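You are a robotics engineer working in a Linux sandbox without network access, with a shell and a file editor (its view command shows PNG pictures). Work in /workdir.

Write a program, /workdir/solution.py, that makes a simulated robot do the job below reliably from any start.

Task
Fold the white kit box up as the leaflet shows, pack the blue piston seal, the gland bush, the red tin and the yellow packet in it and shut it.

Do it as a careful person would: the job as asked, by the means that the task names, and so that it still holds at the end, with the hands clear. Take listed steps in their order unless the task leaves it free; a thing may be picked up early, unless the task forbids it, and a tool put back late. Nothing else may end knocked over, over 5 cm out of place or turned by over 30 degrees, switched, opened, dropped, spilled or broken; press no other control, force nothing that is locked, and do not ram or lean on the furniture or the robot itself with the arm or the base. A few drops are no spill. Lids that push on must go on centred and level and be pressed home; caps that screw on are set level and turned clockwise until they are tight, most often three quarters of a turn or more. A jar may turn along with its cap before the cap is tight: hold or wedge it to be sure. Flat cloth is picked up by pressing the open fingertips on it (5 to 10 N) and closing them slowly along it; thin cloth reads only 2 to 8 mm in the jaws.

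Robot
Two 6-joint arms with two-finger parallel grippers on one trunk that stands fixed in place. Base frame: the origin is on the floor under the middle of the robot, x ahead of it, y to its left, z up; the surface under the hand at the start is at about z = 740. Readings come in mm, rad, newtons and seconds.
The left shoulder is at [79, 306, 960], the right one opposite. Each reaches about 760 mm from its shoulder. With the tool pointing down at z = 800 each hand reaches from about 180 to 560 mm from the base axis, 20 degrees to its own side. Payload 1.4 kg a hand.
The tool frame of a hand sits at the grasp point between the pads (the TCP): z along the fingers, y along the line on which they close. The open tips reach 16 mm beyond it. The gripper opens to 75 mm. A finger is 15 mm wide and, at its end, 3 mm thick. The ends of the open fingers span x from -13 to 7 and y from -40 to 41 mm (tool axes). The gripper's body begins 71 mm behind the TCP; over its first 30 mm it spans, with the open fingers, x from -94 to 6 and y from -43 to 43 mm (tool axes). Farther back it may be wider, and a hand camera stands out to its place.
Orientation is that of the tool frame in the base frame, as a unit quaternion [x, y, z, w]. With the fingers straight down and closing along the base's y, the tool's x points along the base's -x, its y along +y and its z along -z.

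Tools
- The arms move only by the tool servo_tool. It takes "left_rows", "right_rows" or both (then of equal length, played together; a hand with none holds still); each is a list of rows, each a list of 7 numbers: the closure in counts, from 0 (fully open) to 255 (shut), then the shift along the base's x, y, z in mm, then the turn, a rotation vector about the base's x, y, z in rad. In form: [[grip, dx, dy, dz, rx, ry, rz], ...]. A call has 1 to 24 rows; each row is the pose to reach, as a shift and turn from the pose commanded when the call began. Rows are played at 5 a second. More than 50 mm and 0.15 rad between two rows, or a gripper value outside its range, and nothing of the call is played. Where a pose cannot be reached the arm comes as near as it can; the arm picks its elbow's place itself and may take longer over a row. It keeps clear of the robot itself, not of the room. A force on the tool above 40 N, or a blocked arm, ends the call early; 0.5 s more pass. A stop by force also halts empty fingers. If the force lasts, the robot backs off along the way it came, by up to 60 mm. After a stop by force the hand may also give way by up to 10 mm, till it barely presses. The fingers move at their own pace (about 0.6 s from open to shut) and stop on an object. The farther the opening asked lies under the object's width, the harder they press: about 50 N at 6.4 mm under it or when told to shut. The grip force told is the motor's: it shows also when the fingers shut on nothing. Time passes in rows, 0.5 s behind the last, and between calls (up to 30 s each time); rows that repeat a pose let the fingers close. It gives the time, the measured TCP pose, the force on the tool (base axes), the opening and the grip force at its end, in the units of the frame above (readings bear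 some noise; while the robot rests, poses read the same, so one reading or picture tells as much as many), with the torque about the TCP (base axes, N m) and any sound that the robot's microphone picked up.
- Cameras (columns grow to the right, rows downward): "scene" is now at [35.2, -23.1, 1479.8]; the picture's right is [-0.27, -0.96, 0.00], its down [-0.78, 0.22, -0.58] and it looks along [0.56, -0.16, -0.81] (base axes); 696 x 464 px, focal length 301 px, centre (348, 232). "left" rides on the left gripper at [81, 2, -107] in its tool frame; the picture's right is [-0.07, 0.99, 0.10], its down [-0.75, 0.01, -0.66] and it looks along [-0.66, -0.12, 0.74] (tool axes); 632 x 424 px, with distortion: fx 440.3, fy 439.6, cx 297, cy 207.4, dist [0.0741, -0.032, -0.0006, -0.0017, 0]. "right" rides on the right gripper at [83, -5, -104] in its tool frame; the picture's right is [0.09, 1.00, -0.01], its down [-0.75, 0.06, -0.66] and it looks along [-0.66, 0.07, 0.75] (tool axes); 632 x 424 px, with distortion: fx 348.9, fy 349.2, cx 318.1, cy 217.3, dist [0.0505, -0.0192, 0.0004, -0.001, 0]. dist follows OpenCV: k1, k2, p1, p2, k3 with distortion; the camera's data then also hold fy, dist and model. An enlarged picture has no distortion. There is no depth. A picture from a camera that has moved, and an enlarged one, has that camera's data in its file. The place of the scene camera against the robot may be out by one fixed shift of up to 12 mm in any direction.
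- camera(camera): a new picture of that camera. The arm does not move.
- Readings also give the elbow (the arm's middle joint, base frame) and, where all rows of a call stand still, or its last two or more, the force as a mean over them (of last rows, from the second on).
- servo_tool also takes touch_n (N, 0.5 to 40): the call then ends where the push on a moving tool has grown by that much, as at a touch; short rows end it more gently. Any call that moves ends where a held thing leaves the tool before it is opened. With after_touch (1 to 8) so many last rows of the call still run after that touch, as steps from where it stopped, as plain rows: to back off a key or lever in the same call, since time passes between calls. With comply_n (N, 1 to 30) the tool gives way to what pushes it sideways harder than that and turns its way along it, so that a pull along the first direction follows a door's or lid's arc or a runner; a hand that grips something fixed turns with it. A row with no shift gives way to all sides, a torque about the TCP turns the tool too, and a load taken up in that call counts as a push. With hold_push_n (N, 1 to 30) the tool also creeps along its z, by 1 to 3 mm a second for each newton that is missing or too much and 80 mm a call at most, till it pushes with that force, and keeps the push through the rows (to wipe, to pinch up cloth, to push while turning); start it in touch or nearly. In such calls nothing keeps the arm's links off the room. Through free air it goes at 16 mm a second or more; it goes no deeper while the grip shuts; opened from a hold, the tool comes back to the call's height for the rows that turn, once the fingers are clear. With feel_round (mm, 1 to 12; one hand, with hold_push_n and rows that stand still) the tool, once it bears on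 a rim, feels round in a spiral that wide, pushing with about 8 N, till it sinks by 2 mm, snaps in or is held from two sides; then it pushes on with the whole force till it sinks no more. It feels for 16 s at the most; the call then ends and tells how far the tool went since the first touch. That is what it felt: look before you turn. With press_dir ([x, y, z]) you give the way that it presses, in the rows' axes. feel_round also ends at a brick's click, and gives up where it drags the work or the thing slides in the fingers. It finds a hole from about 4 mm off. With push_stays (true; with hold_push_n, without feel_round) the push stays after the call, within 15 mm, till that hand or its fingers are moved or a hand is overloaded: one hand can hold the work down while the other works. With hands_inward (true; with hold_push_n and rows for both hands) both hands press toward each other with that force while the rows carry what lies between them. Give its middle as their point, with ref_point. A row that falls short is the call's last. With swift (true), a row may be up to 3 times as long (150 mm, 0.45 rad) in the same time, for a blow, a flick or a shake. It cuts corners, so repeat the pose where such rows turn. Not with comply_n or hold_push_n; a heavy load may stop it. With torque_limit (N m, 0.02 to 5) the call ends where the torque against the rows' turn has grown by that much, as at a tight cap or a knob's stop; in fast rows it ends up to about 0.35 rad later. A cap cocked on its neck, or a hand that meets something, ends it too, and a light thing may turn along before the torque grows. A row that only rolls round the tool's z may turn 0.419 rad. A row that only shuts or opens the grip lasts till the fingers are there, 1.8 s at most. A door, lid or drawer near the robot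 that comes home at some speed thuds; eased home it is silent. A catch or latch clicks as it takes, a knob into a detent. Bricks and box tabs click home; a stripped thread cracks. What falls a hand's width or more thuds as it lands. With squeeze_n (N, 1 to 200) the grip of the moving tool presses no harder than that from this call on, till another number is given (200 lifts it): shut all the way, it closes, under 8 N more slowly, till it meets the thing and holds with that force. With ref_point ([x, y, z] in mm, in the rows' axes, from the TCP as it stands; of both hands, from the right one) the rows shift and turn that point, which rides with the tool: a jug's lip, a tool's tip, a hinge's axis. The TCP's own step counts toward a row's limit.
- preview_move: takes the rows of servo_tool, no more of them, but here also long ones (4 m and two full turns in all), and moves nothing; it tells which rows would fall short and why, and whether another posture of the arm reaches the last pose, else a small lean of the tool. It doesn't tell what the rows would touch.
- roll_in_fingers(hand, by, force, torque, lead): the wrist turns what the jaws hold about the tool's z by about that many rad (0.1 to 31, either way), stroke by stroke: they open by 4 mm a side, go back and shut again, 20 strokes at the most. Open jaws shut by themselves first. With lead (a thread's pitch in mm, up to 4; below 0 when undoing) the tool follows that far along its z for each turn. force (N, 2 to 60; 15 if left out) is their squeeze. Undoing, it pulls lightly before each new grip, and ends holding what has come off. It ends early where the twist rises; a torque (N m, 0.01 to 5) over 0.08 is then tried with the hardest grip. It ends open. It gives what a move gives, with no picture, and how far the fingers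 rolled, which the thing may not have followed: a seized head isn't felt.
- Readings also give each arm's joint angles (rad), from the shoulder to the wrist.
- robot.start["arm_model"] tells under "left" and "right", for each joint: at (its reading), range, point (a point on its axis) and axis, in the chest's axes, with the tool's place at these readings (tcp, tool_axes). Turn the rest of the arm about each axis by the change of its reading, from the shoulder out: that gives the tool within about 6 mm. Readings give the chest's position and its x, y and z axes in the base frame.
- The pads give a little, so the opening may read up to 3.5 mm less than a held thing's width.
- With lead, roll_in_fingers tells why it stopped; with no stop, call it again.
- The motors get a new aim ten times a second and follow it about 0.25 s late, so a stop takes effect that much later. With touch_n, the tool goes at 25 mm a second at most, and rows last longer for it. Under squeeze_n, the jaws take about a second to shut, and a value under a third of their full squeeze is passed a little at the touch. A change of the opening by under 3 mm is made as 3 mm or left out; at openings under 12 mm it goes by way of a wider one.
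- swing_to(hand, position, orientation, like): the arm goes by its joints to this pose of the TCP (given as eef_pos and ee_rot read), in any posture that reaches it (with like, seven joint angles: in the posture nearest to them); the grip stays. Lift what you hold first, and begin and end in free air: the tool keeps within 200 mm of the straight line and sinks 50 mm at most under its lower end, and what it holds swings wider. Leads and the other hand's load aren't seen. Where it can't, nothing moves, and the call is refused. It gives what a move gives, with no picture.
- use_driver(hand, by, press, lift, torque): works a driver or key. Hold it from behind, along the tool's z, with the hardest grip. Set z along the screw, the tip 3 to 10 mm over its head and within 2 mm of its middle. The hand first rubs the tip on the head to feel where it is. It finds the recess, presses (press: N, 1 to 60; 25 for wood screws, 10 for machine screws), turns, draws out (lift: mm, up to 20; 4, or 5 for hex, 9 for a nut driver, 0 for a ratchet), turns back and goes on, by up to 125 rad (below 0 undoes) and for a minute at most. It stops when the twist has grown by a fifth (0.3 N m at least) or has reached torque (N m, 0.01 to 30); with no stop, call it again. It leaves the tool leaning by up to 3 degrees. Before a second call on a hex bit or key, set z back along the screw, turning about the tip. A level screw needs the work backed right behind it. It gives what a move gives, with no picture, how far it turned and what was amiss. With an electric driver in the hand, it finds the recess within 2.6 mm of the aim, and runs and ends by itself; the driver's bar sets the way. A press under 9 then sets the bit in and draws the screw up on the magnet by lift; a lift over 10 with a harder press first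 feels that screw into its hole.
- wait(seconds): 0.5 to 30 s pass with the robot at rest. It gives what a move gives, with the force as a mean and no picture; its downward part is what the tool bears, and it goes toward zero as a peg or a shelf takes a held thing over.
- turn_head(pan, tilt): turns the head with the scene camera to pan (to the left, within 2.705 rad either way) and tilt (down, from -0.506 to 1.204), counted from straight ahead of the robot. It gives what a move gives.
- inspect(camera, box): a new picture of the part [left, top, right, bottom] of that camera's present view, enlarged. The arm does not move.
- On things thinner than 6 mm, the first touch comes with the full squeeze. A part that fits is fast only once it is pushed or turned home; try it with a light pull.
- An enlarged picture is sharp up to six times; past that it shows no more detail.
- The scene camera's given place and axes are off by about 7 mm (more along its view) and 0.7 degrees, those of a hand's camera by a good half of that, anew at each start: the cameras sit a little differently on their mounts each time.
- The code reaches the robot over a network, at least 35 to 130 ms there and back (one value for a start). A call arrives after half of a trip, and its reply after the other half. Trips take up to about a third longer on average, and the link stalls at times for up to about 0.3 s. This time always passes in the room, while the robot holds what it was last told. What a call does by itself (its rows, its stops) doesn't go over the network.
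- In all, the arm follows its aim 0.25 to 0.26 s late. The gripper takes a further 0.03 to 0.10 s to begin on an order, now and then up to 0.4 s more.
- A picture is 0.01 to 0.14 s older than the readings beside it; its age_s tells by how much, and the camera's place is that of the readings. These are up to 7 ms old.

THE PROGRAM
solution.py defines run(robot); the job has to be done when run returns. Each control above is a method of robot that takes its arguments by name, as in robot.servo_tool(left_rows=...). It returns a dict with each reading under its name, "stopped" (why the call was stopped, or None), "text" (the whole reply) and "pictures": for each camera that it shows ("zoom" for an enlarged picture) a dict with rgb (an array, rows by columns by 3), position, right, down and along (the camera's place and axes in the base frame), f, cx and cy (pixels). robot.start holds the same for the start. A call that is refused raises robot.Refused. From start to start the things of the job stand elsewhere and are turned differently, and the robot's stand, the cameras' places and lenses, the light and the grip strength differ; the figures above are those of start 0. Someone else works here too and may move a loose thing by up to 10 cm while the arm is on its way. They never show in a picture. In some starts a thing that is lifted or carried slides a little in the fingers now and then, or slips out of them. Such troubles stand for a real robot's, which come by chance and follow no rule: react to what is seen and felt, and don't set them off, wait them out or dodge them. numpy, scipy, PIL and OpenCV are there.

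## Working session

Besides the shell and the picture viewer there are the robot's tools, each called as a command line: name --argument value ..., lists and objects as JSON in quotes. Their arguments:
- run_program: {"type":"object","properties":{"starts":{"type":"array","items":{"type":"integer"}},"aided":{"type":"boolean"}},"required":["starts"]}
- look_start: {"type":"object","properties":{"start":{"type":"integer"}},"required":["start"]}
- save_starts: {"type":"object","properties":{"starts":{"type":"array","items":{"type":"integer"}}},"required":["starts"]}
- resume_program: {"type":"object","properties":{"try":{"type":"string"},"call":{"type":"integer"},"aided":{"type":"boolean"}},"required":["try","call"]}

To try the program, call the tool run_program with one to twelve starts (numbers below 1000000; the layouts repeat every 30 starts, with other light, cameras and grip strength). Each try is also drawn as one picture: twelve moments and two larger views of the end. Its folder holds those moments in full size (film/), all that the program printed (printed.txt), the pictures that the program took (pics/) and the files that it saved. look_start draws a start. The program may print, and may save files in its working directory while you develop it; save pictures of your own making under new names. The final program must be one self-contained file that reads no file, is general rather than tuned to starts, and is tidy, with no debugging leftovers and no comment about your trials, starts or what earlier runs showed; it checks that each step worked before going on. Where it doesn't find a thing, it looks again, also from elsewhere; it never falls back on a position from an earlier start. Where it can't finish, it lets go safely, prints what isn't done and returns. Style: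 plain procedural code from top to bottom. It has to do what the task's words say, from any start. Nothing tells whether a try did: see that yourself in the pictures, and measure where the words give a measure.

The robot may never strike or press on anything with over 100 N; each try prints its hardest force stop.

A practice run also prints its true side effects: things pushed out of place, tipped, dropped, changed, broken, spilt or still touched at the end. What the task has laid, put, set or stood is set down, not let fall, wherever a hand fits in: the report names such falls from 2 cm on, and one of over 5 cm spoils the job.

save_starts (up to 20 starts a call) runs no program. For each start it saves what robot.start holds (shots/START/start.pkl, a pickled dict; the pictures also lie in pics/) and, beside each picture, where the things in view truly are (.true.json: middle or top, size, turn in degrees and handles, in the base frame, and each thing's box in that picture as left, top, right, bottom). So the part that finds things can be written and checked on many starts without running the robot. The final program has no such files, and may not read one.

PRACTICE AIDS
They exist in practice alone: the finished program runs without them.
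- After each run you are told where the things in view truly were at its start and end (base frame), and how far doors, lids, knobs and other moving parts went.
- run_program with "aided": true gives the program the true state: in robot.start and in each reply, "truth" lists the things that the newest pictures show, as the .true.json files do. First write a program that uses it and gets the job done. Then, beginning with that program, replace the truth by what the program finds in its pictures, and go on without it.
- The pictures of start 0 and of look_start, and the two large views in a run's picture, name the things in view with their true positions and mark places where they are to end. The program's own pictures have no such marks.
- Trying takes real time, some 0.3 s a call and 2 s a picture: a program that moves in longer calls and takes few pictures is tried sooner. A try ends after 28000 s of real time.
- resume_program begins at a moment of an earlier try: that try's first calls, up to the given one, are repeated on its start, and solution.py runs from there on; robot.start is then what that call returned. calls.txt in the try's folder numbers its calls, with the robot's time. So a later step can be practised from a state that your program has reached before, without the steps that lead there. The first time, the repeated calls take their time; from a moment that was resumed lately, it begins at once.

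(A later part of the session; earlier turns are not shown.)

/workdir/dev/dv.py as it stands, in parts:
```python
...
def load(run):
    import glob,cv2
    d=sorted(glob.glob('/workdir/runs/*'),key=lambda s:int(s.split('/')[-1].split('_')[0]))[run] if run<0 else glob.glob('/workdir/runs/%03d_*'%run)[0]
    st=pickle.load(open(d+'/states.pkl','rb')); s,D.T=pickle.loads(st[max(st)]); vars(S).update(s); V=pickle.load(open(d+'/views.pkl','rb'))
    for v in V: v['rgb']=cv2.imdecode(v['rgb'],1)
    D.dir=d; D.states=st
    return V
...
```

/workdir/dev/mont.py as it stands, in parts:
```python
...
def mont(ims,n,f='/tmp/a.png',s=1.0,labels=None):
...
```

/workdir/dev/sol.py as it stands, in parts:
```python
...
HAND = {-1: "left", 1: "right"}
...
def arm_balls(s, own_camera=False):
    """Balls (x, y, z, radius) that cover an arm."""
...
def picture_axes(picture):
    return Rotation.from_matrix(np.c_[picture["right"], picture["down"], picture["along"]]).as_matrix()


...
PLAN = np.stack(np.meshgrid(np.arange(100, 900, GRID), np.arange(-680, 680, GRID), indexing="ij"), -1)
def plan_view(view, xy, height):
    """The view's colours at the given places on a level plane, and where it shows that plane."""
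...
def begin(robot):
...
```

```bash
cd /workdir && cat dev/st.py
```

```text
from mo import *
import time
HAND={-1:'left',1:'right'}; rad=np.radians
def sn(a): return np.sin(rad(a))
def cs(a): return np.cos(rad(a))
def look():
    S.c,S.B=box()
    if S.T['']['tilt']>20: S.c[:2]=np.array(S.T['back wall']['pivot'][:2])-74*S.B[:2,1]
def W(*p): return S.c+S.B@np.array(p,float)
def tool(z,x): return S.B@frame(z,x)
def mv(s,path,**k): return move(**{HAND[s]:path},**k)
def up(s,z=75,g=None):
    p,R=aim(HAND[s]); return [(p,R,g),(np.r_[p[:2],max(p[2],S.c[2]+z)],R,g)]
def hold(s,x,y,N=20,a=31,b=12,c=25):
    R=tool([-s*sn(a),sn(b),-cs(a)],[s*sn(c),-cs(c),0])
    mv(s,up(s)+[(W(x,y,75),R,255),(W(x,y,20),R),(W(x,y,10),R),(W(x,y,4),R),(W(x,y,4),R,255,-N*Z)],df=5); look()
def park(s):
    mv(s,up(s)+[(W(s*190,-20,100),tool([0,0,-1],[0,-1,0]))])
def lift(s,hinge,out,L,xs,N=15,Ft=6.5,top=40,tilt=15,down=5,tag='',pit=0):
    out=S.B@out; R=frame(-out*sn(tilt)-Z*cs(tilt)+sn(pit)*S.B[:,1],S.B@xs); o=-10*R[:,1]*np.sign(R[:,1]@out); g=G(20); H=W(*hinge)
    hp,hR=aim(HAND[-s]); hF=S.arm[HAND[-s]]['F']
    far=np.linalg.norm((aim(HAND[s])[0]-H-out*L)[:2])>40
    P=(up(s)+[(H+out*(L+12)+75*Z+o,R,g)] if far else [])+[(H+out*(L+10)+z*Z+o,R,g) for z in (20,12,6)]
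    P+=[(H+out*(L+7)+o,R),(H+out*(L+7)+o,R,g,-3*Z),(H+out*(L+5)+o,R,g,-3*Z)]+[(H+out*L+o,R,g,-k*out-3*Z) for k in (2,4,6,8,8)]+[(H+out*L+o,R,g,-N*out-down*Z)]
    for a in rad(np.r_[0,np.linspace(0,top,int(top/4)+1)]):
        Q=rv(np.cross(out,Z)*a); P.append((H+Q@out*L+o,R,g,Q@(-N*out+Ft*Z*min(1,a/.2))))
    r=move(**{HAND[s]:P,HAND[-s]:[(hp,hR,None,hF-(.4*p[3]*[1,1,0] if len(p)>3 else 0)) for p in P]}); show('lift'+tag,[HAND[s]])
    ok=S.dry or np.linalg.norm(S.r[HAND[s]+'_wrist_force'])>4
    move(**{HAND[s]:[(P[-1][0]+out*8,R),(H+out*(L+20)+(L*sn(top)+8)*Z+o,R,g)],HAND[-s]:(hp,hR,None,hF)},df=6); look(); return ok
def side(s,F=25):
    for k in range(4):
        if lift(s,[s*86.5,0,0],[s,0,0],44.5,[0,-1,0]): break
    else: raise Abort
    R=tool([-s*sn(30),0,-cs(30)],[0,-1,0])
    mv(s,[(W(s*145,0,30),R,255),(W(s*145,0,12),R),(W(s*140,0,4),R),(W(s*125,0,4),R)]+[(W(s*(86.5+34*cs(t)+5*sn(t)),0,1+34*sn(t)-5*cs(t)),R,None,np.interp(t,[125,150],[4,10])*S.B@[-s*sn(t),0,cs(t)]) for t in np.linspace(25,150,11)]+[(W(s*(86.5+36*cs(t)+5*sn(t)),0,1+36*sn(t)-5*cs(t)),tool([-s*sn(25),0,-cs(25)],[0,-1,0]),None,f*S.B@[-s*sn(t)*.5,0,cs(t)]) for t,f in [(155,16),(170,F),(170,F)]]); show('over',[HAND[s]])
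    mv(s,[aim(HAND[s]),(aim(HAND[s])[0]+S.B@[s*30,0,50],R)],v=15,df=8); look(); show('rel')
def ear(s,e):
    P=[]
    for a in np.linspace(-68,172,16):
        l=np.interp(a,[40,130],[.36,0]); r=44 if e>0 else 42
        R=tool([-s*l,sn(20),-cs(20)],[0,-1,0]) if e>0 else tool([-s*l,0,-1],[s*sn(np.interp(a,[-45,40],[50,35])),cs(35),0])
        P.append((W(s*(90-r*sn(a)),e*(71+r*cs(a)),14),R,255,(a>0)*1.5*S.B@[-s*cs(a),-e*sn(a),0]))
    mv(s,up(s)+[(P[0][0]+60*Z,P[0][1],255)])
    mv(s,P,v=20); show('ear',[HAND[s]])
    mv(s,[(P[-2][0],R),(P[-3][0]+60*Z,R)],v=20); show('rel'); look()
def wall(s):
    R=tool([-s*sn(25),0,-cs(25)],[0,-1,0])
    mv(s,up(s)+[(W(s*135,0,75),R),(W(s*135,0,22),R),(W(s*110,0,25),R),(W(s*90,0,28),R,255,S.B@[-s*2,0,0]),(W(s*90,0,28),R,255,S.B@[-s*2,0,0]),(W(s*110,0,35),R),(W(s*135,0,75),R)],v=25); show('wall')
def stiff(h):
    a=S.arm[h]; p,R,P,A,_=fk(a['m'],a['q'],True); J=np.cross(A,p+R@TIP-P); return np.linalg.inv(J.T@(J/KP[:,None])*1e-3)
def track(s,P,top=8,gain=.5,axes=(1,1,1),tag='',pics=0):
    h=HAND[s]; Fi=np.zeros(3)
    for k,(p,R,g,f) in enumerate(P):
        mv(s,(p+.4*(f+Fi),R,g,f+Fi),v=8); show('%s%d %s'%(tag,k,((f+Fi)@S.B).round().astype(int)),[h])
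        if not S.dry:
            Fi=Fi+gain*stiff(h)@S.B@((aim(h)[0]-now(h)[0])@S.B*axes); Fi*=min(1,top/np.linalg.norm(Fi))
        if pics and k%pics==pics-1: snap(h)
def mat(F,T,I,m,o=2):
    a=np.cumsum([F,T,I]); return -74-cs(a)@[45,6.9,m]-o*sn(a[2]),sn(a)@[45,6.9,m]-o*cs(a[2])
def front(s):
    lift(s,[s*48,-74,0],[0,-1,0],96,[s,0,0],N=13,Ft=3.5,top=28); show('rel')
    if not S.dry and sum(S.T[k]['now'] for k in ['front wall','wall top','inner wall'])<12: raise Abort
def carry(s):
    x=s*25; T=lambda t:tool([-s*.4,sn(t),-cs(t)],[s,0,0]); R=T(20)
    g=lambda f,t,d=18:W(x,-74-45*cs(f)-d*sn(t),45*sn(f)+d*cs(t))
    mv(s,[(W(x,-152,70),R,G(60)),(W(x,-152,17),R),(W(x,-140,17),R,G(45)),(g(0,20),R,G(20)),(g(0,20),R,G(8))],v=20); show('near',[HAND[s]])
    mv(s,[(g(0,20),R,255)]*2); show('grip',list(S.arm))
    mv(s,[(g(f,t),T(t),255,S.B@[0,k*sn(f),k*cs(f)]) for f,t,k in [(20,20,5),(40,17,5),(60,10,5),(88,0,5),(88,0,5)]],v=6); show('carried',[HAND[s]])
    mv(s,[(g(88,0),T(0)),(g(60,0),T(10),G(30)),(g(60,0)+50*Z,T(19),G(30))],v=15); show('rel')
def roll(s,A0,m=33,k0=0,x=45):
    h=HAND[s]
    def at(yz,g,pit,f=(0,0)):
        R=tool([-s*.35,sn(pit),-cs(pit)],[s,0,0]); c=R[:,1]*np.sign(R[:,1]@S.B[:,1])
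        return W(s*x,*yz)-c*g/2,R,G(g),S.B@[0,*f]
    F,T,I=A0
    if not k0: mv(s,up(s,110)+[at((mat(F,T,I,m,22)[0],110),0,20)]+[at(mat(F,T,I,m,o),0,20) for o in (22,15,8)],v=20)
    P=[at(mat(*a,m,o),g,pit,f) for a,o,g,pit,f in [((62,T+3,I),6,0,20,(.7,0)),((76,T+5,I),6,0,20,(.7,0)),((84,T+10,I+3),5,0,20,(1,-1)),((90,T+20,I+5),4,15,18,(1,-2)),((90,70,7),3,50,14,(1,-3)),((90,88,10),2,55,10,(0,-5)),((90,100,15),2,55,8,(-1,-6)),((90,103,28),1,45,6,(-2,-7)),((90,100,43),0,30,4,(0,-7))]]
    track(s,P[k0:],top=3,axes=(0,1,1),tag='r',pics=4)
    for g in (22,16,11,6):
        mv(s,[at((-75.4+max(g,9.7),11),max(g,9.7),2,(0,-4))[:2]+(G(g),-4*Z)]*2); show('pinch',[h])
    snap(h)
    mv(s,[at((-60,11),20,2)]*2); show('open',[h])
    mv(s,[at((-45,11),50,2),at((-45,90),50,2)],v=15); show('rel'); snap(h)
def drag(s,d):
    p,R=aim(HAND[s]); u=unit(d); F=S.arm[HAND[s]]['F']
    mv(s,[(p,R,255,-7*Z),(p,R,255,-7*Z+4*u),(p+d,R,255,-7*Z+4*u),(p+d,R,255,-7*Z),(p+d,R,255,F)],v=8,df=5)
    if S.dry: S.T['']['centre']=list(S.T['']['centre']+d)
    look(); show('drag')
def hinge(p,v):
    M=np.eye(4); M[:3,:3]=rv(rad(v)); p=np.array(p,float); M[:3,3]=p-M[:3,:3]@p; return M
def lidM(B,L=0,w=0,f=0,s=1,t=0):
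    return hinge([0,-75,0],[t,0,0])@hinge([0,74,1.4],[B,0,0])@hinge([0,119.1,1.4],[L,0,0])@hinge([s*82,0,1.4],[0,-s*w,0])@hinge([0,257.6,1.4],[f,0,0])
def on(M,s,x,y,lam,g,n=0,F=0,tw=0):
    R=M[:3,:3]@rv(rad([0,-s*tw,0]))@frame([-s*cs(lam),-sn(lam),0],[s*sn(lam),-cs(lam),0])
    return W(*(M@[s*x,y,1.4+n,1])[:3]),S.B@R,G(g),F*S.B@M[:3,2]
def setbox(x):
    if S.dry: S.T['']['centre'][0]=x
    look()
def tilt(s,x=335,t=15):
    R=frame([-s*.35,0,-1],[s,0,0]); g=lambda t,z=0,d=0:(W(*(hinge([0,-75,0],[t,0,0])@[s*45,-70.5,18,1])[:3])+z*Z+d,S.B@rv(rad([t,0,0]))@R)
    mv(s,[g(0)+(G(30),)]); mv(s,[g(0)+(255,)]*6,squeeze_n=20); d=np.r_[x-S.c[0],-S.c[1],0]
    mv(s,[g(t,6),g(t,6,d),g(t,0,d),g(t,0,d)+(255,-3*Z)],v=20); show('tilt',[HAND[s]]); S.c=S.c+d
    if S.dry: S.T['']['centre'][:2]=S.c[:2]
def hold2(s): hold(s,s*32,-15,20,a=30,b=5,c=70)
def lidup(s):
    M=lidM(-3,t=15); P=[on(M,s,x,195,-10,50,5,tw=20) for x in (150,125,92)]
    mv(s,up(s,110)+[(P[0][0]+60*Z,)+P[0][1:]]+P,v=25); show('under',[HAND[s]]); snap(HAND[s])
    mv(s,on(lidM(0,t=15),s,92,195,-10,20,8,tw=15)); p,R=aim(HAND[-s])
    mv(-s,[(p,R,G(35))]*3+[(p+70*Z,R)],squeeze_n=200); show('free'); c,B=S.c,S.B
    hold2(-s); S.c,S.B=c,B; show('held',[HAND[s]])
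    if not S.dry: look()
    mv(s,[on(lidM(b),s,92,195,l,20,8,F,tw) for b,l,F,tw in [(35,-10,2.5,10),(50,0,2.5,5),(70,12,2,0),(92,25,1.5,0),(92,25,1.5,0)]],v=12); show('raised',[HAND[s]])
def both(f,**k): return move(left=f(-1),right=f(1),**k)
def wings(s,top=124):
    mv(s,[on(lidM(62),s,100,195,20,20,5)]+[on(lidM(62),s,100,195,20,0)]*3,v=15); show('grip',[HAND[s]])
    P=[on(lidM(62),-s,x,195,l,50,tw=t) for x,l,t in [(160,5,20),(125,10,15),(100,20,0)]]; mv(-s,up(-s,80)+[(W(-s*170,40,130),P[0][1],G(50))]+P+[on(lidM(62),-s,100,195,20,0)]*3,v=25); show('grip',[HAND[-s]])
    g=lambda k,b,w,gap=0,x=100:on(lidM(b,w=w,s=k),k,x,195,20,gap)
    both(lambda k:[g(k,62-w/8,w) for w in (15,30,45,55)]); show('both',list(S.arm))
    for t in (s,-s):
        both(lambda k:[g(k,55,55+u*(top-55 if k==t else -24)) for u in np.linspace(0,1,6)]); show('twist',list(S.arm)); snap(HAND[-t])
        both(lambda k:[g(k,55,55+u*(top-55 if k==t else -24)) for u in np.linspace(1,0,6)])
    both(lambda k:[g(k,52,58),g(k,52,58,25),g(k,52,58,25),g(k,52,58,25,150)]); show('rel'); look()
def flap(s,B,top=125):
    P=[on(lidM(B),s,x,278,0,60,tw=25) for x in (140,100,45)]; mv(s,[(W(s*160,100,190),P[0][1],G(60))]+P,v=25); show('at',[HAND[s]])
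    mv(s,[on(lidM(b),s,x,278,l,24,8,F,tw) for b,x,l,F,tw in [(60,45,10,.5,18),(75,42,25,.8,8),(88,40,40,.8,0),(90,38,48,.8,0)]],v=15)
    mv(s,[on(lidM(90),s,38,277,48,0)]*3); show('grip',[HAND[s]]); snap(HAND[s])
    mv(s,[on(lidM(90-42*k,f=top*k),s,38,277,48,0) for k in np.linspace(0,1,9)]); show('twist',[HAND[s]]); snap(HAND[s])
    mv(s,[on(lidM(50,f=f),s,38,y,48,g) for f,y,g in [(100,277,0),(75,277,0),(75,277,25),(75,277,25),(75,325,25)]]); show('rel')
def lay(s,B):
    R=tool([-s*sn(28),sn(16),-cs(28)],[0,-1,0]); g=lambda b,n=2:(W(*(lidM(b)@[s*20,180,1.4+n,1])[:3]),R,255)
    mv(s,up(s,150)+[(W(s*100,60,170),R,255),g(B,70),g(B,25)]+[g(b) for b in np.linspace(B+3,0,5)]+[g(0)+(-15*Z,)],v=15,df=5); show('laid',[HAND[s]]); log(S.T.get('back wall'))
def unlay(s,B):
    p,R=aim(HAND[s]); g=lambda b,n=2:(W(*(lidM(b)@[s*20,180,1.4+n,1])[:3]),R,255)
    mv(s,[g(b) for b in np.linspace(0,B+3,5)]+[g(B,70),(W(s*160,100,170),R)],v=15,df=5); show('unlaid'); look()
def sweep(s,r=22):
    R=tool([-s*sn(32),sn(20),-cs(32)],[0,-1,0]); y=200
    mv(s,up(s,150)+[(W(s*160,y-40,150),R,255),(W(s*145,y,30),R),(W(s*140,y,16),R),(W(s*125,y,14),R)]+[(W(s*(82+r*cs(t)+5*sn(t)),y,1+r*sn(t)-5*cs(t)),R,None,np.interp(t,[60,90,140,175],[0,3,4.5,10])*S.B@[-s*sn(t),0,cs(t)]) for t in list(np.linspace(50,175,11))+[175]]); show('over',[HAND[s]])
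    mv(s,[aim(HAND[s]),(aim(HAND[s])[0]+S.B@[s*30,0,50],R),(W(s*170,y-40,150),R)],v=15,df=8); show('rel')
def right(s,B):
    R=tool([-s*sn(20),0,-cs(20)],[s*sn(30),-cs(30),0]); g=lambda t,z=4:(W(*(hinge([0,74,0],[-t,0,0])@[s*20,15,z,1])[:3]),R,255)
    mv(s,up(s,150)+[(g(B)[0]+110*Z,R,255),g(B,20)],v=25); mv(s,[g(t) for t in np.linspace(B,0,5)]+[g(0)+(-8*Z,)],v=6); show('down',[HAND[s]])
    if S.dry: S.T['']['tilt']=0; S.T['']['centre'][0]=325
    look()
def close(s,B):
    h=HAND[s]
    def at(b,l,y,pit,g,F=(0,0),d=(0,0),x=20):
        R=S.B@rv(rad([pit,0,0]))@frame([-s*sn(36),0,-cs(36)],[s,0,0])
        return W(*(lidM(b,l)@[s*x,y,0,1])[:3])+S.B@[0,d[0]-g/2*cs(pit),d[1]-g/2*sn(pit)],R,G(g),S.B@[0,*F]
    Rh=tool([s*sn(40),0,-cs(40)],[s,-.45,0]); mv(-s,up(-s,120)+[(W(-s*150,-70,120),Rh,255),(W(-s*70,-70,90),Rh),(W(-s*70,-70,58),Rh),(W(-s*70,-70,47),Rh),(W(-s*70,-70,47),Rh,255,-14*Z)],v=25); look(); show('held',[HAND[-s]])
    mv(s,up(s,190)+[at(B,0,258,15,65,d=(15,60)),at(B,0,258,10,65,d=(15,-20))],v=25); show('behind',[h]); snap(h)
    for a in [(55,0,258,5,65,(-.5,0),(0,-20)),(75,0,258,0,65,(-.7,0),(0,-20)),(90,3,236,0,65,(-1,0)),(90,20,236,0,65,(-1.5,-1.5)),(90,40,236,0,65,(-.5,-1.5)),(90,62,236,0,65,(0,-1.3))]:
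        mv(s,at(*a),v=12); show('carry %s'%(a[:2],),[h]); clear(HAND[-s],a[:2],B=a[0],Lid=a[1])
        if a[1]==62: mv(-s,[aim(HAND[-s]),(W(-s*90,-70,70),Rh),(W(-s*170,-50,110),Rh)],v=20,df=5); show('free')
    snap(h); look(); Rb=tool([s*sn(35),-.1,-cs(35)],[-s,0,0])
    mv(-s,[(W(-s*160,115,110),Rb,255),(W(-s*40,115,70),Rb,255),(W(s*20,110,32),Rb),(W(s*20,83,32),Rb)],v=25); show('stop',[HAND[-s]])
    p=aim(HAND[-s])[0]
    for l,y,pit,g,F in [(62,232,0,48,(0,-1.3)),(64,220,2,48,(3,-1.3)),(66,208,4,48,(8,-1.3)),(74,208,12,48,(8,-2)),(81,208,19,48,(8,-2.5)),(81,212,14,48,(0,-2.5)),(83,212,0,65,(0,-4))]:
        move(**{h:at(90,l,y,pit,g,F),HAND[-s]:(p,Rb,255,S.B@[0,-F[0],0])},v=6); show('tuck %d'%l,list(S.arm))
        if l in(66,81): snap(h)
    for F in (8,16):
        move(**{h:[at(90,90,212,-3,65,(0,-F))]*2,HAND[-s]:(p,Rb,255,S.B@[0,-F/3,0])},v=6); show('press',list(S.arm))
    mv(-s,[(W(s*20,110,32),Rb),(W(-s*160,115,150),Rb)]); snap(h)
    mv(s,up(s,130)); show('up'); wait(10); show('later'); snap(h)
def crank(s,x0,y,r,t,R,top=150,F=25):
    h=HAND[s]; Ft=2; arc=lambda t,f,u:(W(s*(x0+r*cs(t)+5*sn(t)),y,1+r*sn(t)-5*cs(t))+.3*f*S.B@[-s*sn(u),0,cs(u)],R,255,f*S.B@[-s*sn(u),0,cs(u)])
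    for k in range(16):
        a=arc(t+18,Ft,t+12); mv(s,a,v=6,df=4)
        if S.dry: t+=18
        else:
            f=a[3]+stiff(h)@(a[0]-now(h)[0]); p=(now(h)[0]-.3*f-S.c)@S.B*[s,1,1]-[x0,y,1]; f=f@S.B*[s,1,1]; rr=np.hypot(p[0],p[2])
            t1=np.degrees(np.arctan2(p[2],p[0]))%360+np.degrees(5/rr); Ft=np.clip(f@[-sn(t1),0,cs(t1)],0,16); t=t1
            show('crank t%.0f r%.0f y%.0f Ft%.1f Fr%.1f'%(t,rr,p[1],Ft,f@[cs(t),0,sn(t)]))
        if t>top: break
    mv(s,[arc(t+10,Ft+3,t+15),arc(170,F,180),arc(170,F,180)],df=5); show('over',[h])
    mv(s,[arc(t,0,0),(arc(t,0,0)[0]+S.B@[s*30,0,50],R)],v=15,df=8); show('rel')
def wing(s):
    y=200; R=tool([-s*sn(32),sn(20),-cs(32)],[0,-1,0])
    mv(s,up(s,150)+[(W(s*160,y-40,150),R,255),(W(s*145,y,30),R),(W(s*140,y,16),R),(W(s*125,y,16),R),(W(s*108,y,16),R)])
    crank(s,82.1,y,26,42,R,F=15)
def lidrel(s):
    mv(s,[on(lidM(b),s,x,195,l,g,8,0,tw) for b,x,l,g,tw in [(70,92,12,20,3),(50,92,0,30,10),(38,92,-5,45,15),(38,150,-5,45,20)]],v=15); show('rel'); look()
def clear(h,tag='',**A):
    if not S.dry: return
    from col import armcloud,adist
    from bx import boxcloud
    A=dict(dict(L=89,R=89,LF=89,RF=89,LB=89,RB=89,F=90,T=90,I=90,LW=89,RW=89,Fl=63),**A); a=S.arm[h]; c=armcloud(a['m'],a['q']+a['off'],75*(1-a['g']/255)); P=c[0]+a['sh']; p,R=aim(h)
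    k=(P-p)@R[:,2]<-15; b=boxcloud(A); d=adist((b[0]@S.B.T+S.c,b[1],b[2]),(P[k],c[1][k],c[2][k]))
    if d[0]<15: log('  CLOSE',tag,h,d)
```

```bash
cd /workdir && cat dev/mo.py dev/col.py dev/dry.py dev/bx.py dev/mont.py dev/v.py; cat runs/046_start16/solution.py; ls runs | tail -30
```

```text
from kin import *
import pickle,re
np.set_printoptions(precision=1,suppress=True,linewidth=200)
LAG=np.array([4,13,11,7,7,8])*1e-3
CAL16={'right':dict(off=np.radians([-0.05,-0.27,1.35,1.21,-0.09,-1.36]),sh=np.array([11.42,1.16,-.74])),'left':dict(off=np.radians([-0.31,-0.23,0.7,-1.09,-0.82,1.77]),sh=np.array([-1.52,1.8,.21]))}
TIP=np.array([0,0,16.]); DOWN=frame([0,0,-1],[-1,0,0]); Z=np.array([0,0,1.])
class S: dry=False; last={}
class Abort(Exception): pass
def init(robot,state=None):
    S.robot=robot; S.r=robot.start; S.pics=[]; S.f=open('log.txt','w'); S.n=0; S.T={}; S.states={}; S.hist=[]
    if state:
        S.n=state[1]; S.arm,S.T,S.scene=pickle.load(open(f'/workdir/runs/{state[0]}/states.pkl','rb'))[state[1]]
    else:
        S.arm={}; S.scene=S.r['pictures']['scene']
        for h in ['left','right']:
            S.arm[h]=dict(m=model(S.r,h),cmd=pose(S.r,h),q=joints(S.r,h),lag=np.zeros(6),g=0,**CAL16[h])
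    truth(S.r)
def truth(r):
    for t in r.get('truth',[]): S.T[t['name'].replace('white kit box','').strip()]=t
def log(*a): print(*a,file=S.f,flush=True)
def call(name,**k):
    S.states[S.n]=pickle.loads(pickle.dumps((S.arm,S.T,{k:v for k,v in S.scene.items() if k!='rgb'})))
    S.n+=1; r=getattr(S.robot,name)(**k); truth(r)
    if 't' in r: S.r=r; S.hist.append((S.n,name,k,{a:b for a,b in r.items() if a!='pictures'}))
    if r['stopped']: log('STOP',S.n,r['stopped'])
    if name not in('camera','inspect'):
      for l in r['text'].split('\n'):
        if l and not l.startswith(('stopped','t:','left_','right_','chest','head','left joints allow','stops so far','right joints allow')): log('NOTE',S.n,l[:200])
    if 'out of reach' in r['text']: raise Abort
    return r
def done():
    S.states[S.n]=(S.arm,S.T,S.scene)
    pickle.dump(S.states,open('states.pkl','wb')); pickle.dump(S.pics,open('pics.pkl','wb')); pickle.dump(S.hist,open('hist.pkl','wb')); log('calls',S.n)
def tfk(h,q):
    a=S.arm[h]; p,R=fk(a['m'],q+a['off']); return p+a['sh']+R@TIP,R
def tik(h,p,R,q=None):
    a=S.arm[h]; q=a['q'] if q is None else q
    q,e=ik(a['m'],p-R@TIP-a['sh'],R,q+a['off']); return q-a['off'],e
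def readq(h): return ik(S.arm[h]['m'],*pose(S.r,h),joints(S.r,h))[0]
def now(h): return tfk(h,readq(h))
def aim(h): return tfk(h,S.arm[h]['q'])
def push(h,q,F):
    m=S.arm[h]['m']; p,R,P,A,_=fk(m,q,True); return np.cross(A,p+R@(TIP+S.arm[h].get('o',0))-P)@F*1e-3/KP
def move(left=None,right=None,v=40,w=.13,df=3,**kw):
    """paths: lists of (tip,R[,grip[,force]])"""
    P={h:([p] if isinstance(p,tuple) else p) for h,p in [('left',left),('right',right)] if p is not None}
    cur={h:aim(h)+(S.arm[h]['g'],S.arm[h].get('F',np.zeros(3))) for h in P}; seq={h:[] for h in P}
    for k in range(max(map(len,P.values()))):
        nx={}
        for h in P:
            t=P[h][min(k,len(P[h])-1)]; nx[h]=(np.array(t[0],float),t[1],t[2] if len(t)>2 and t[2] is not None else cur[h][2],np.array(t[3],float) if len(t)>3 else np.zeros(3))
        n=max(max(np.linalg.norm(nx[h][0]-cur[h][0])/v,np.linalg.norm(lg(nx[h][1]@cur[h][1].T))/w,np.linalg.norm(nx[h][3]-cur[h][3])/df) for h in P); n=max(1,int(np.ceil(n-1e-3)))
        for h in P:
            d=lg(nx[h][1]@cur[h][1].T); mix=lambda j,i:cur[h][j]+(nx[h][j]-cur[h][j])*i/n
            seq[h]+=[(mix(0,i),rv(d*i/n)@cur[h][1],mix(2,i),mix(3,i)) for i in range(1,n+1)]
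        cur=nx
    n=len(seq[list(P)[0]]); plan=[]; A={h:dict(a) for h,a in S.arm.items()}; tr={}
    for i in range(n):
        for h in A:
            a=A[h]=dict(A[h])
            if h in P:
                p,R,a['g'],a['F']=seq[h][i]; q,e=tik(h,p,R,a['q'])
                if e>1: log('IK',h,p,'%.1f'%e,np.round(q,2).tolist())
                if e>4: raise Abort
                a['lag']=np.clip(a['lag']+2*(q-a['q']),-LAG,LAG); a['q']=q
            d=push(h,a['q'],a.get('F',np.zeros(3))); tr.setdefault(h,[]).append((a['q'],a['q']+d,a['g']))
            a['cmd']=fk(a['m'],np.clip(a['q']+a['lag']+d,a['m']['rng'][:,0]+.005,a['m']['rng'][:,1]-.005))
        plan.append(dict(A))
    if S.dry: check(tr)
    i=0; hs=list(P); stops=0
    while i<n:
        rows={h:[] for h in hs}; idx=[]; last={h:S.arm[h]['cmd'] for h in hs}
        for j in range(i,n):
            d={h:(plan[j][h]['cmd'][0]-last[h][0],lg(plan[j][h]['cmd'][1]@last[h][1].T)) for h in hs}
            m=int(max(max(np.linalg.norm(a)/48,np.linalg.norm(b)/.135) for a,b in d.values()))+1
            if len(idx)+m>24 or (idx and max(np.linalg.norm(r[-1][4:]) for r in rows.values())>1.4): break
            for h in hs:
                c0=S.arm[h]['cmd']
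                rows[h]+=[[float(x) for x in [round(plan[j][h]['g']),*(last[h][0]+d[h][0]*k/m-c0[0]),*lg(rv(d[h][1]*k/m)@last[h][1]@c0[1].T)]] for k in range(1,m+1)]; last[h]=plan[j][h]['cmd']
            idx+=[j]*m
        r=call('servo_tool',**{h+'_rows':v for h,v in rows.items()},**kw)
        j=idx[min(len(idx),int(re.search(r'row (\d+)',r['stopped']).group(1)))-1] if r['stopped'] and 'row' in r['stopped'] else idx[-1]
        for h in hs: S.arm[h]=dict(plan[j][h])
        i=j+1
        if r['stopped']:
            for h in S.arm: S.arm[h]['cmd']=pose(r,h)
            stops+=1
            if 'left the tool' not in r['stopped'] or stops>3: break
            hs=list(S.arm); i=j
    return r
def G(mm): return 255*(1-mm/75)
def box():
    b=S.T['']; t=[x for k,x in S.T.items() if k in('left side','right side')]
    return np.array(b['foot_top_z'][0]*Z+[b['centre'][0],b['centre'][1],0]),rv([0,0,np.radians(b['yaw'])])
SH={'left side':'L','right side':'R','left front ear':'LF','right front ear':'RF','left back ear':'LB','right back ear':'RB','front wall':'F','wall top':'T','inner wall':'I','back wall':'B','lid':'Lid','left lid wing':'LW','right lid wing':'RW','lid flap':'Fl'}
def show(tag,hs=()):
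    if S.dry: return log(S.n,tag)
    b=S.T['']; names=[t['name'].replace('white kit box','').strip() for t in S.r.get('truth',[])]
    log(S.n,tag,'t%.0f'%S.r['t'],[int(x) for x in b['centre']+[b['yaw'],b['tilt']]],' '.join('%s%d'%(s,S.T[k]['now']) for k,s in SH.items() if k in names and abs(S.T[k]['now']-S.last.get(k,0))>1.5 and not S.last.update({k:S.T[k]['now']})),*['| %s err %s F %s g%.1f'%(h[0],now(h)[0]-aim(h)[0],np.array(S.r[h+'_wrist_force']),S.r[h+'_finger_gap']) for h in hs])
def head(pan,tilt):
    call('turn_head',pan=pan,tilt=tilt); S.scene=call('camera',camera='scene')['pictures']['scene']
def zoom(P,w,tag=''):
    if S.dry: return
    p=S.scene; d=np.array(P)-p['position']; z=d@p['along']; u,v=p['cx']+p['f']*(d@p['right'])/z,p['cy']+p['f']*(d@p['down'])/z; w=w*p['f']/z
    p=call('inspect',camera='scene',box=[u-w,v-w*2/3,u+w,v+w*2/3])['pictures']['zoom']; S.pics.append((f'{S.n} {tag}',p,S.r)); return p
def snap(h,tag=''):
    if S.dry: return
    p=call('camera',camera=h)['pictures'][h]; S.pics.append((f'{S.n} {tag}',p,S.r)); return p
def wait(s): return call('wait',seconds=s)

KP=np.array([80,80,80,10,10,10.])
def resync(h):
    a=S.arm[h]; r=wait(1); q=readq(h); J,p,R=jac(a['m'],q)
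    a['q']=q-J.T@np.r_[np.array(r[h+'_mean force'])*1e-3,r[h+'_moment']]/KP; a['lag']=np.zeros(6); a['cmd']=fk(a['m'],a['q'])
def hzoom(h,pt,w,tag=''):
    from vis0 import proj,camR
    if 'cam' not in S.arm[h]:
        p=call('camera',camera=h)['pictures'][h]; t,R=pose(S.r,h); S.arm[h]['cam']=({k:v for k,v in p.items() if k!='rgb'},(p['position']-t)@R+{'left':[5.8,5.6,-1.5],'right':[4.5,-.5,-3.5]}[h],R.T@camR(p))
    u,v=proj(*S.arm[h]['cam'],np.array([pt],float))[0]
    p=call('inspect',camera=h,box=[u-w,v-w*2/3,u+w,v+w*2/3])['pictures']['zoom']; S.pics.append((f'{S.n} {tag}',p,S.r)); return p

def check(tr):
    from col import armcloud,adist,sub,body
    n=max(map(len,tr.values())); W=[]
    for h,a in S.arm.items(): tr.setdefault(h,[(a['q'],a['q']+push(h,a['q'],a.get('F',np.zeros(3))),a['g'])]*n)
    for i in sorted(set(range(0,n,2))|{n-1}):
        C=[[armcloud(S.arm[h]['m'],tr[h][i][k],75*(1-tr[h][i][2]/255)) for h in S.arm] for k in (0,1)]; ks=['w1','w5','w6','cam','fore']
        W.append((adist(*C[0])+(i,),adist(sub(C[1][0],ks),sub(C[1][1],ks))+(i,),min(body(c) for c in C[1])+(i,),min((round(np.degrees(np.minimum(tr[h][i][1]-S.arm[h]['m']['rng'][:,0],S.arm[h]['m']['rng'][:,1]-tr[h][i][1]))[j]),h,j,i) for h in S.arm for j in range(6))))
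    out=[(t,min(w[k] for w in W)) for k,(t,lim) in enumerate([('real',22),('cmd',18),('body',24),('joint',4)]) if min(w[k] for w in W)[0]<lim]
    if out: log('  CLOSE',S.n+1,*out)
class Fake:
    def __init__(s,start): s.start=start
    def __getattr__(s,k): return lambda **a:dict(s.start,stopped=None,text='',truth=[])
def main(robot,go,state=None):
    import time
    init(robot,state); t=time.time()
    try: go()
    except Abort: pass
    finally: log('real %.0f'%(time.time()-t)); done()
def anchor(h,k=.8):
    if S.dry: return
    a=S.arm[h]; a['cmd']=fk(a['m'],a['q']+a['lag']+k*(readq(h)-a['q']))
from shape import *
import shape
PA={k:v[::3] for k,v in PARTS.items()}; F0=FI[::4]
def armcloud(m,q,gap):
    p,R,P,A,F=fk(m,q,True); d=dict(PA,fp=F0+[0,gap/2,0],fm=F0*[1,-1,1]-[0,gap/2,0]); out=[(k,v@R.T+p,0) for k,v in d.items()]
    w1=F[3][0]@(m['tcp']+m['R']@[-44,0,-240])+F[3][1]; w2=p+R@[-44,0,-166]; z=unit(w2-w1); x=np.cross(A[3],z)
    out+=[('fore',np.linspace(P[2],w1,8),38),('w1',[w1+15*z],53),('w5',[w1-60*x+77*z],38),('w6',[w2+57*R[:,2]],44)]
    return np.vstack([o[1] for o in out]),np.concatenate([[o[2]]*len(o[1]) for o in out]),np.array(sum([[o[0]]*len(o[1]) for o in out],[]))
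def adist(a,b):
    best=(1e9,)
    for r in np.unique(b[1]):
        j=np.where(b[1]==r)[0]; d,i=cKDTree(b[0][j]).query(a[0]); d=d-r-a[1]; k=d.argmin(); best=min(best,(round(d[k]),str(a[2][k]),str(b[2][j[i[k]]])))
    return best
def sub(a,ks):
    j=np.isin(a[2],ks); return a[0][j],a[1][j],a[2][j]
def body(a):
    P=a[0]; d=np.hypot(np.maximum(P[:,0]-145,0),np.maximum(P[:,2]-870,0))
    d=np.minimum(d,np.hypot(np.maximum(np.hypot(P[:,0]-79,abs(P[:,1])-306)-70,0),np.maximum(P[:,2]-990,0)))-a[1]; d[a[2]=='fore']=999
    return round(d.min()),str(a[2][d.argmin()])
import sys,os,pickle,json; sys.path[:0]=['/workdir/dev','/workdir']
import mo,solution
os.makedirs('/tmp/dry',exist_ok=True); os.chdir('/tmp/dry'); mo.S.dry=True
s=pickle.load(open('/workdir/shots/16/start.pkl','rb'))
solution.run(mo.Fake(s)); print(open('log.txt').read().replace('\n',' ; ').replace(';   CLOSE','\nCLOSE').replace("'",''))
from kin import *
def both(h): return h+[(-x,y) for x,y in h[::-1]]
# name: parent, point on the hinge, axis, outline
PAN={'base':(None,None,None,both([(86.5,-74),(86.5,74)])),
 'F':('base',(0,-74),(-1,0),both([(87.4,-119),(87.4,-79),(86,-74)])),
 'T':('F',(0,-119),(-1,0),both([(83.1,-125.9),(83.1,-119)])),
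 'I':('T',(0,-125.9),(-1,0),both([(29.7,-167.5),(32,-170.5),(62.6,-170.5),(64.6,-167.5),(80.3,-167.5),(83.1,-125.9)])),
 'B':('base',(0,74),(1,0),both([(86,74),(86,119.1)])),
 'Lid':('B',(0,119.1),(1,0),both([(82.1,119.1),(82.1,256.4),(76.8,257.6)])),
 'Fl':('Lid',(0,257.6),(1,0),both([(76.8,257.6),(65.2,293.1)]))}
for s,n in (-1,'L'),(1,'R'):
    m=lambda P:[(s*x,y) for x,y in P][::s]
    PAN[n]=('base',(s*86.5,0),(0,-s),m([(86.5,-70.8),(130.6,-70.8),(130.6,70.8),(86.5,70.8)]))
    PAN[n+'F']=(n,(0,-70.8),(-1,0),m([(89.2,-70.8),(89.2,-128.3),(118.8,-128.3),(128.7,-108.3),(128.7,-70.8)]))
    PAN[n+'B']=(n,(0,70.8),(1,0),m([(128.7,70.8),(128.7,103),(118.8,123),(89.2,123),(89.2,70.8)]))
    PAN[n+'W']=('Lid',(s*82.1,0),(0,-s),m([(82.1,125),(88.9,126.8),(97.6,132.6),(108.6,146.8),(118.3,165.5),(118.3,235.7),(82.1,249.6)]))
def frames(A):
    F={'base':(np.eye(3),np.zeros(3))}
    for k,(par,p,ax,_) in PAN.items():
        if par:
            Q=rod([*ax,0],np.radians(A.get(k,0))); p=np.array([*p,0.]); R,t=F[par]; F[k]=(R@Q,t+R@(p-Q@p))
    return F
def fill(poly,s=4):
    import cv2
    P=np.array(poly,'f4'); g=np.stack(np.meshgrid(*[np.arange(a,b,s) for a,b in zip(P.min(0),P.max(0))]),-1).reshape(-1,2)
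    g=[p for p in g if cv2.pointPolygonTest(P,(float(p[0]),float(p[1])),False)>0]+[p for a,b in zip(P,np.roll(P,1,0)) for p in np.linspace(a,b,int(np.linalg.norm(a-b)/2)+2)]
    return np.c_[g,np.zeros(len(g))]
FILL={}
def boxcloud(A,skip=()):
    if not FILL: FILL.update({k:fill(v[3]) for k,v in PAN.items()})
    F=frames(A); o=[(k,FILL[k]@F[k][0].T+F[k][1]) for k in PAN if k not in skip]
    return np.vstack([v for k,v in o]),np.concatenate([[1.4]*len(v) for k,v in o]),np.array(sum([[k]*len(v) for k,v in o],[]))
import numpy as np,cv2
def mont(ims,n,f='/tmp/a.png',s=1.0,labels=None):
    ims=[cv2.resize(i,None,fx=s,fy=s,interpolation=cv2.INTER_AREA) for i in ims]
    h=max(i.shape[0] for i in ims); w=max(i.shape[1] for i in ims)
    W=np.zeros((h*((len(ims)+n-1)//n),w*n,3),np.uint8)
    for j,i in enumerate(ims):
        i=np.ascontiguousarray(i)
        if labels: cv2.putText(i,str(labels[j]),(4,16),0,0.5,(0,0,0),3); cv2.putText(i,str(labels[j]),(4,16),0,0.5,(0,255,0),1)
        W[(j//n)*h:(j//n)*h+i.shape[0],(j%n)*w:(j%n)*w+i.shape[1]]=i
    cv2.imwrite(f,W[...,::-1])
import sys,glob,pickle; sys.path.insert(0,'/workdir/dev')
from mont import *
a=sys.argv[1:]
d=sorted(glob.glob('/workdir/runs/*'),key=lambda s:int(s.split('/')[-1].split('_')[0]))[-1] if not a or a[0]=='-' else glob.glob('/workdir/runs/%03d_*'%int(a[0]))[0]
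print(d)
if len(a)<4: print(open(d+'/log.txt').read())
P=pickle.load(open(d+'/pics.pkl','rb'))
if len(a)>3: P=[p for p in P if any(t in p[0] for t in a[3].split(','))]
import os; os.system('rm -f /tmp/a.png')
if P: mont([p[1]['rgb'] for p in P],int(a[1]) if len(a)>1 else 3,s=float(a[2]) if len(a)>2 else .6,labels=[p[0] for p in P])
import sys; sys.path.insert(0,'/workdir/dev')
from st import *
def run(robot): main(robot,go,('042_start16',75))
def A(): log([S.T[k]['now'] for k in ['front wall','wall top','inner wall']],S.r['left_gripper_force'])
def go():
    look(); s=1; R=tool([-s*sn(22),sn(5),-cs(22)],[s*sn(5),-cs(5),0]); p,Q=aim('left')
    mv(s,up(s)+[(W(60,-69,70),R),(W(60,-69,52),R),(W(60,-69,47),R,255,-24*Z)],v=20,df=6); show('above',['right']); A()
    for q,d in [(9,10),(13,14),(18,20)]:
        mv(-1,[(p,Q,255,-d*Z)]*6,squeeze_n=q); show('tight',['left']); A()
    snap('left')
    for q in (9,5):
        mv(-1,[(p,Q,255,-6*Z)]*4,squeeze_n=q); show('ease',['left']); A()
    mv(-1,[(p,Q,G(40))]*2); show('open'); A()
    mv(s,up(s,100),df=6); show('up'); snap('left')
037_start16
038_start16
039_start16
040_start16
041_start16
042_start16
043_start16
044_start16
045_start16
046_start16
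047_start16
048_start16
049_start16
050_start16
051_start16
052_start16
053_start16
054_start16
055_start16
056_start16
057_start16
058_start16
059_start16
060_start16
061_start11
061_start18
061_start19
061_start21
061_start29
061_start6
```

```bash
cd /workdir && ls shots/0 shots/0/pics && python3 - <<'E'
import json,glob
T={}
for f in glob.glob('shots/3/pics/*.true.json'):
    for t in json.load(open(f))['things']: T[t['name']]=t
for k,t in T.items():
    if 'kit box ' not in k: print(json.dumps(t)[:420])
E
cat dev/shape.py; cat dev/kin.py | head -40
```

```text
shots/0:
pics
start.pkl

shots/0/pics:
000_left.json
000_left.png
000_left.true.json
000_right.json
000_right.png
000_right.true.json
000_scene.json
000_scene.png
000_scene.true.json
{"name": "white kit box", "centre": [428.0, -78.0, 732.0], "size": [173.0, 148.0, 3.0], "yaw": -111.0, "tilt": 0, "foot_top_z": [730.0, 733.0]}
{"name": "blue piston seal", "centre": [380.0, -400.0, 739.0], "size": [54.0, 54.0, 18.0], "yaw": 100.0, "tilt": 0, "foot_top_z": [730.0, 749.0]}
{"name": "gland bush", "centre": [646.0, 59.0, 740.0], "size": [49.0, 49.0, 19.0], "yaw": -36.0, "tilt": 0, "foot_top_z": [730.0, 749.0], "box": [47, 234, 90, 264]}
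{"name": "red tin", "centre": [365.0, -248.0, 739.0], "size": [47.0, 47.0, 17.0], "yaw": 91.0, "tilt": 0, "foot_top_z": [730.0, 748.0]}
{"name": "yellow packet", "centre": [439.0, 130.0, 739.0], "size": [58.0, 42.0, 18.0], "yaw": -179.0, "tilt": 0, "foot_top_z": [730.0, 748.0], "box": [-3, 88, 69, 151]}
from kin import *
from scipy.spatial import cKDTree
def boxpts(lo,hi,s=8):
    g=[np.linspace(a,b,max(2,int(abs(b-a)/s)+2)) for a,b in zip(lo,hi)]
    P=np.stack(np.meshgrid(*g),-1).reshape(-1,3)
    return P[(np.isclose(P,lo)|np.isclose(P,hi)).any(1)]
def finger(s=4):
    P=[]
    for z in np.linspace(16,-71,int(87/s)+1):
        x0=np.interp(-z,[-16,39,60,71],[-6,-67,-94,-94])
        for x in np.linspace(x0,6,int((6-x0)/s)+2):
            t=np.interp(-z,[-16,11,55,71],[3,8,27,27])
            P+=[(x,0,z),(x,t/2,z),(x,t,z)]
    return np.array(P)
FI=finger()
a=np.linspace(0,2*np.pi,24,endpoint=False)
PARTS={'body':boxpts([-94,-47,-101],[6,47,-71]),'motor':np.array([(-44+33*np.cos(t),33*np.sin(t),z) for t in a for z in np.arange(-200,-100,8)]),
 'cam':boxpts([75,-22,-150],[115,22,-105]),'rod':boxpts([-20,-5,-135],[90,5,-125])}
def parts(gap): return dict(PARTS,fp=FI+[0,gap/2,0],fm=FI*[1,-1,1]-[0,gap/2,0])
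def cloud(tcp,R,gap):
    d=parts(gap); return np.vstack(list(d.values()))@R.T+tcp,sum([[k]*len(v) for k,v in d.items()],[])
def dist(a,b):
    d,i=cKDTree(b[0]).query(a[0]); k=d.argmin(); return d[k],a[1][k],b[1][i[k]]
import numpy as np
from scipy.spatial.transform import Rotation as Rot
J6=[0,1,3,4,5,6]
def rv(v): return Rot.from_rotvec(v).as_matrix()
def lg(R): return Rot.from_matrix(R).as_rotvec()
def unit(v):
    v=np.asarray(v,float); return v/np.linalg.norm(v)
def rod(a,t):
    K=np.array([[0,-a[2],a[1]],[a[2],0,-a[0]],[-a[1],a[0],0]])
    return np.eye(3)+np.sin(t)*K+(1-np.cos(t))*K@K
def model(start,h):
    m=start['arm_model'][h]; c=np.array([0,0,960.])
    return dict(at=np.array(m['at'])[J6],rng=np.array(m['range'])[J6],pt=np.array(m['point'])[J6]+c,ax=np.array([unit(a) for a in np.array(m['axis'])[J6]]),tcp=np.array(m['tcp'])+c,R=Rot.from_matrix(np.array(m['tool_axes']).T).as_matrix())
def fk(m,q,full=False):
    R=np.eye(3); t=np.zeros(3); P=[];A=[];F=[]
    for i in range(6):
        P.append(R@m['pt'][i]+t); A.append(R@m['ax'][i])
        Q=rod(m['ax'][i],q[i]-m['at'][i]); t=t+R@(m['pt'][i]-Q@m['pt'][i]); R=R@Q; F.append((R,t))
    p=R@m['tcp']+t; Rt=R@m['R']
    if full: return p,Rt,np.array(P),np.array(A),F
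    return p,Rt
def jac(m,q):
    p,R,P,A,_=fk(m,q,True)
    return np.vstack([np.cross(A,p-P).T,A.T]),p,R
def ik(m,p,R,q,n=40):
    q=np.array(q,float); W=np.r_[1,1,1,200,200,200]
    for _ in range(n):
        J,p0,R0=jac(m,q); e=np.r_[p-p0,lg(R@R0.T)]*W
        if np.abs(e).max()<0.02: break
        J=J*W[:,None]; d=np.linalg.solve(J.T@J+25*np.eye(6),J.T@e)
        d*=min(1,0.4/np.abs(d).max()); q=np.clip(q+d,m['rng'][:,0],m['rng'][:,1])
    return q,np.abs(e).max()
def frame(z,x):
    z=unit(z); x=np.asarray(x,float); x=unit(x-z*(x@z)); return np.c_[x,np.cross(z,x),z]
def pose(r,h): return np.array(r[h+'_eef_pos'],float),Rot.from_quat(r[h+'_ee_rot']).as_matrix()
def joints(r,h): return np.array(r[h+'_joint angles'])[J6]
```

```bash
cd /workdir && cat > dev/lay.py <<'E'
import sys; sys.path.insert(0,'/workdir/dev')
import json,glob,pickle,numpy as np,cv2,sol
from sol import *
from mont import mont
def things(n):
    T={}
    for f in glob.glob(f'/workdir/shots/{n}/pics/*.true.json'):
        for t in json.load(open(f))['things']: T[t['name']]=t
    return T
class R: pass
def start(n):
    r=R(); r.start=pickle.load(open(f'/workdir/shots/{n}/start.pkl','rb')); sol.begin(r)
    v=dict(r.start['pictures']['scene']); v.update(side=0,axes=picture_axes(v),balls=np.vstack([arm_balls(k) for k in HAND])); return v
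if __name__=='__main__':
    ims=[]
    for n in range(30):
        v=start(n); rgb,sh=plan_view(v,PLAN,2); im=rgb.astype(np.uint8)
        for k,t in things(n).items():
            if 'kit box' in k or 'centre' not in t: continue
            c=t['centre']; cv2.circle(im,(int((c[1]+680)/4),int((c[0]-100)/4)),9,(255,0,255),1)
        ims.append(im[::-1,::-1])
    mont(ims,5,labels=list(range(30)),s=1.0)
E
python3 dev/lay.py
```

```text
(no output)
```

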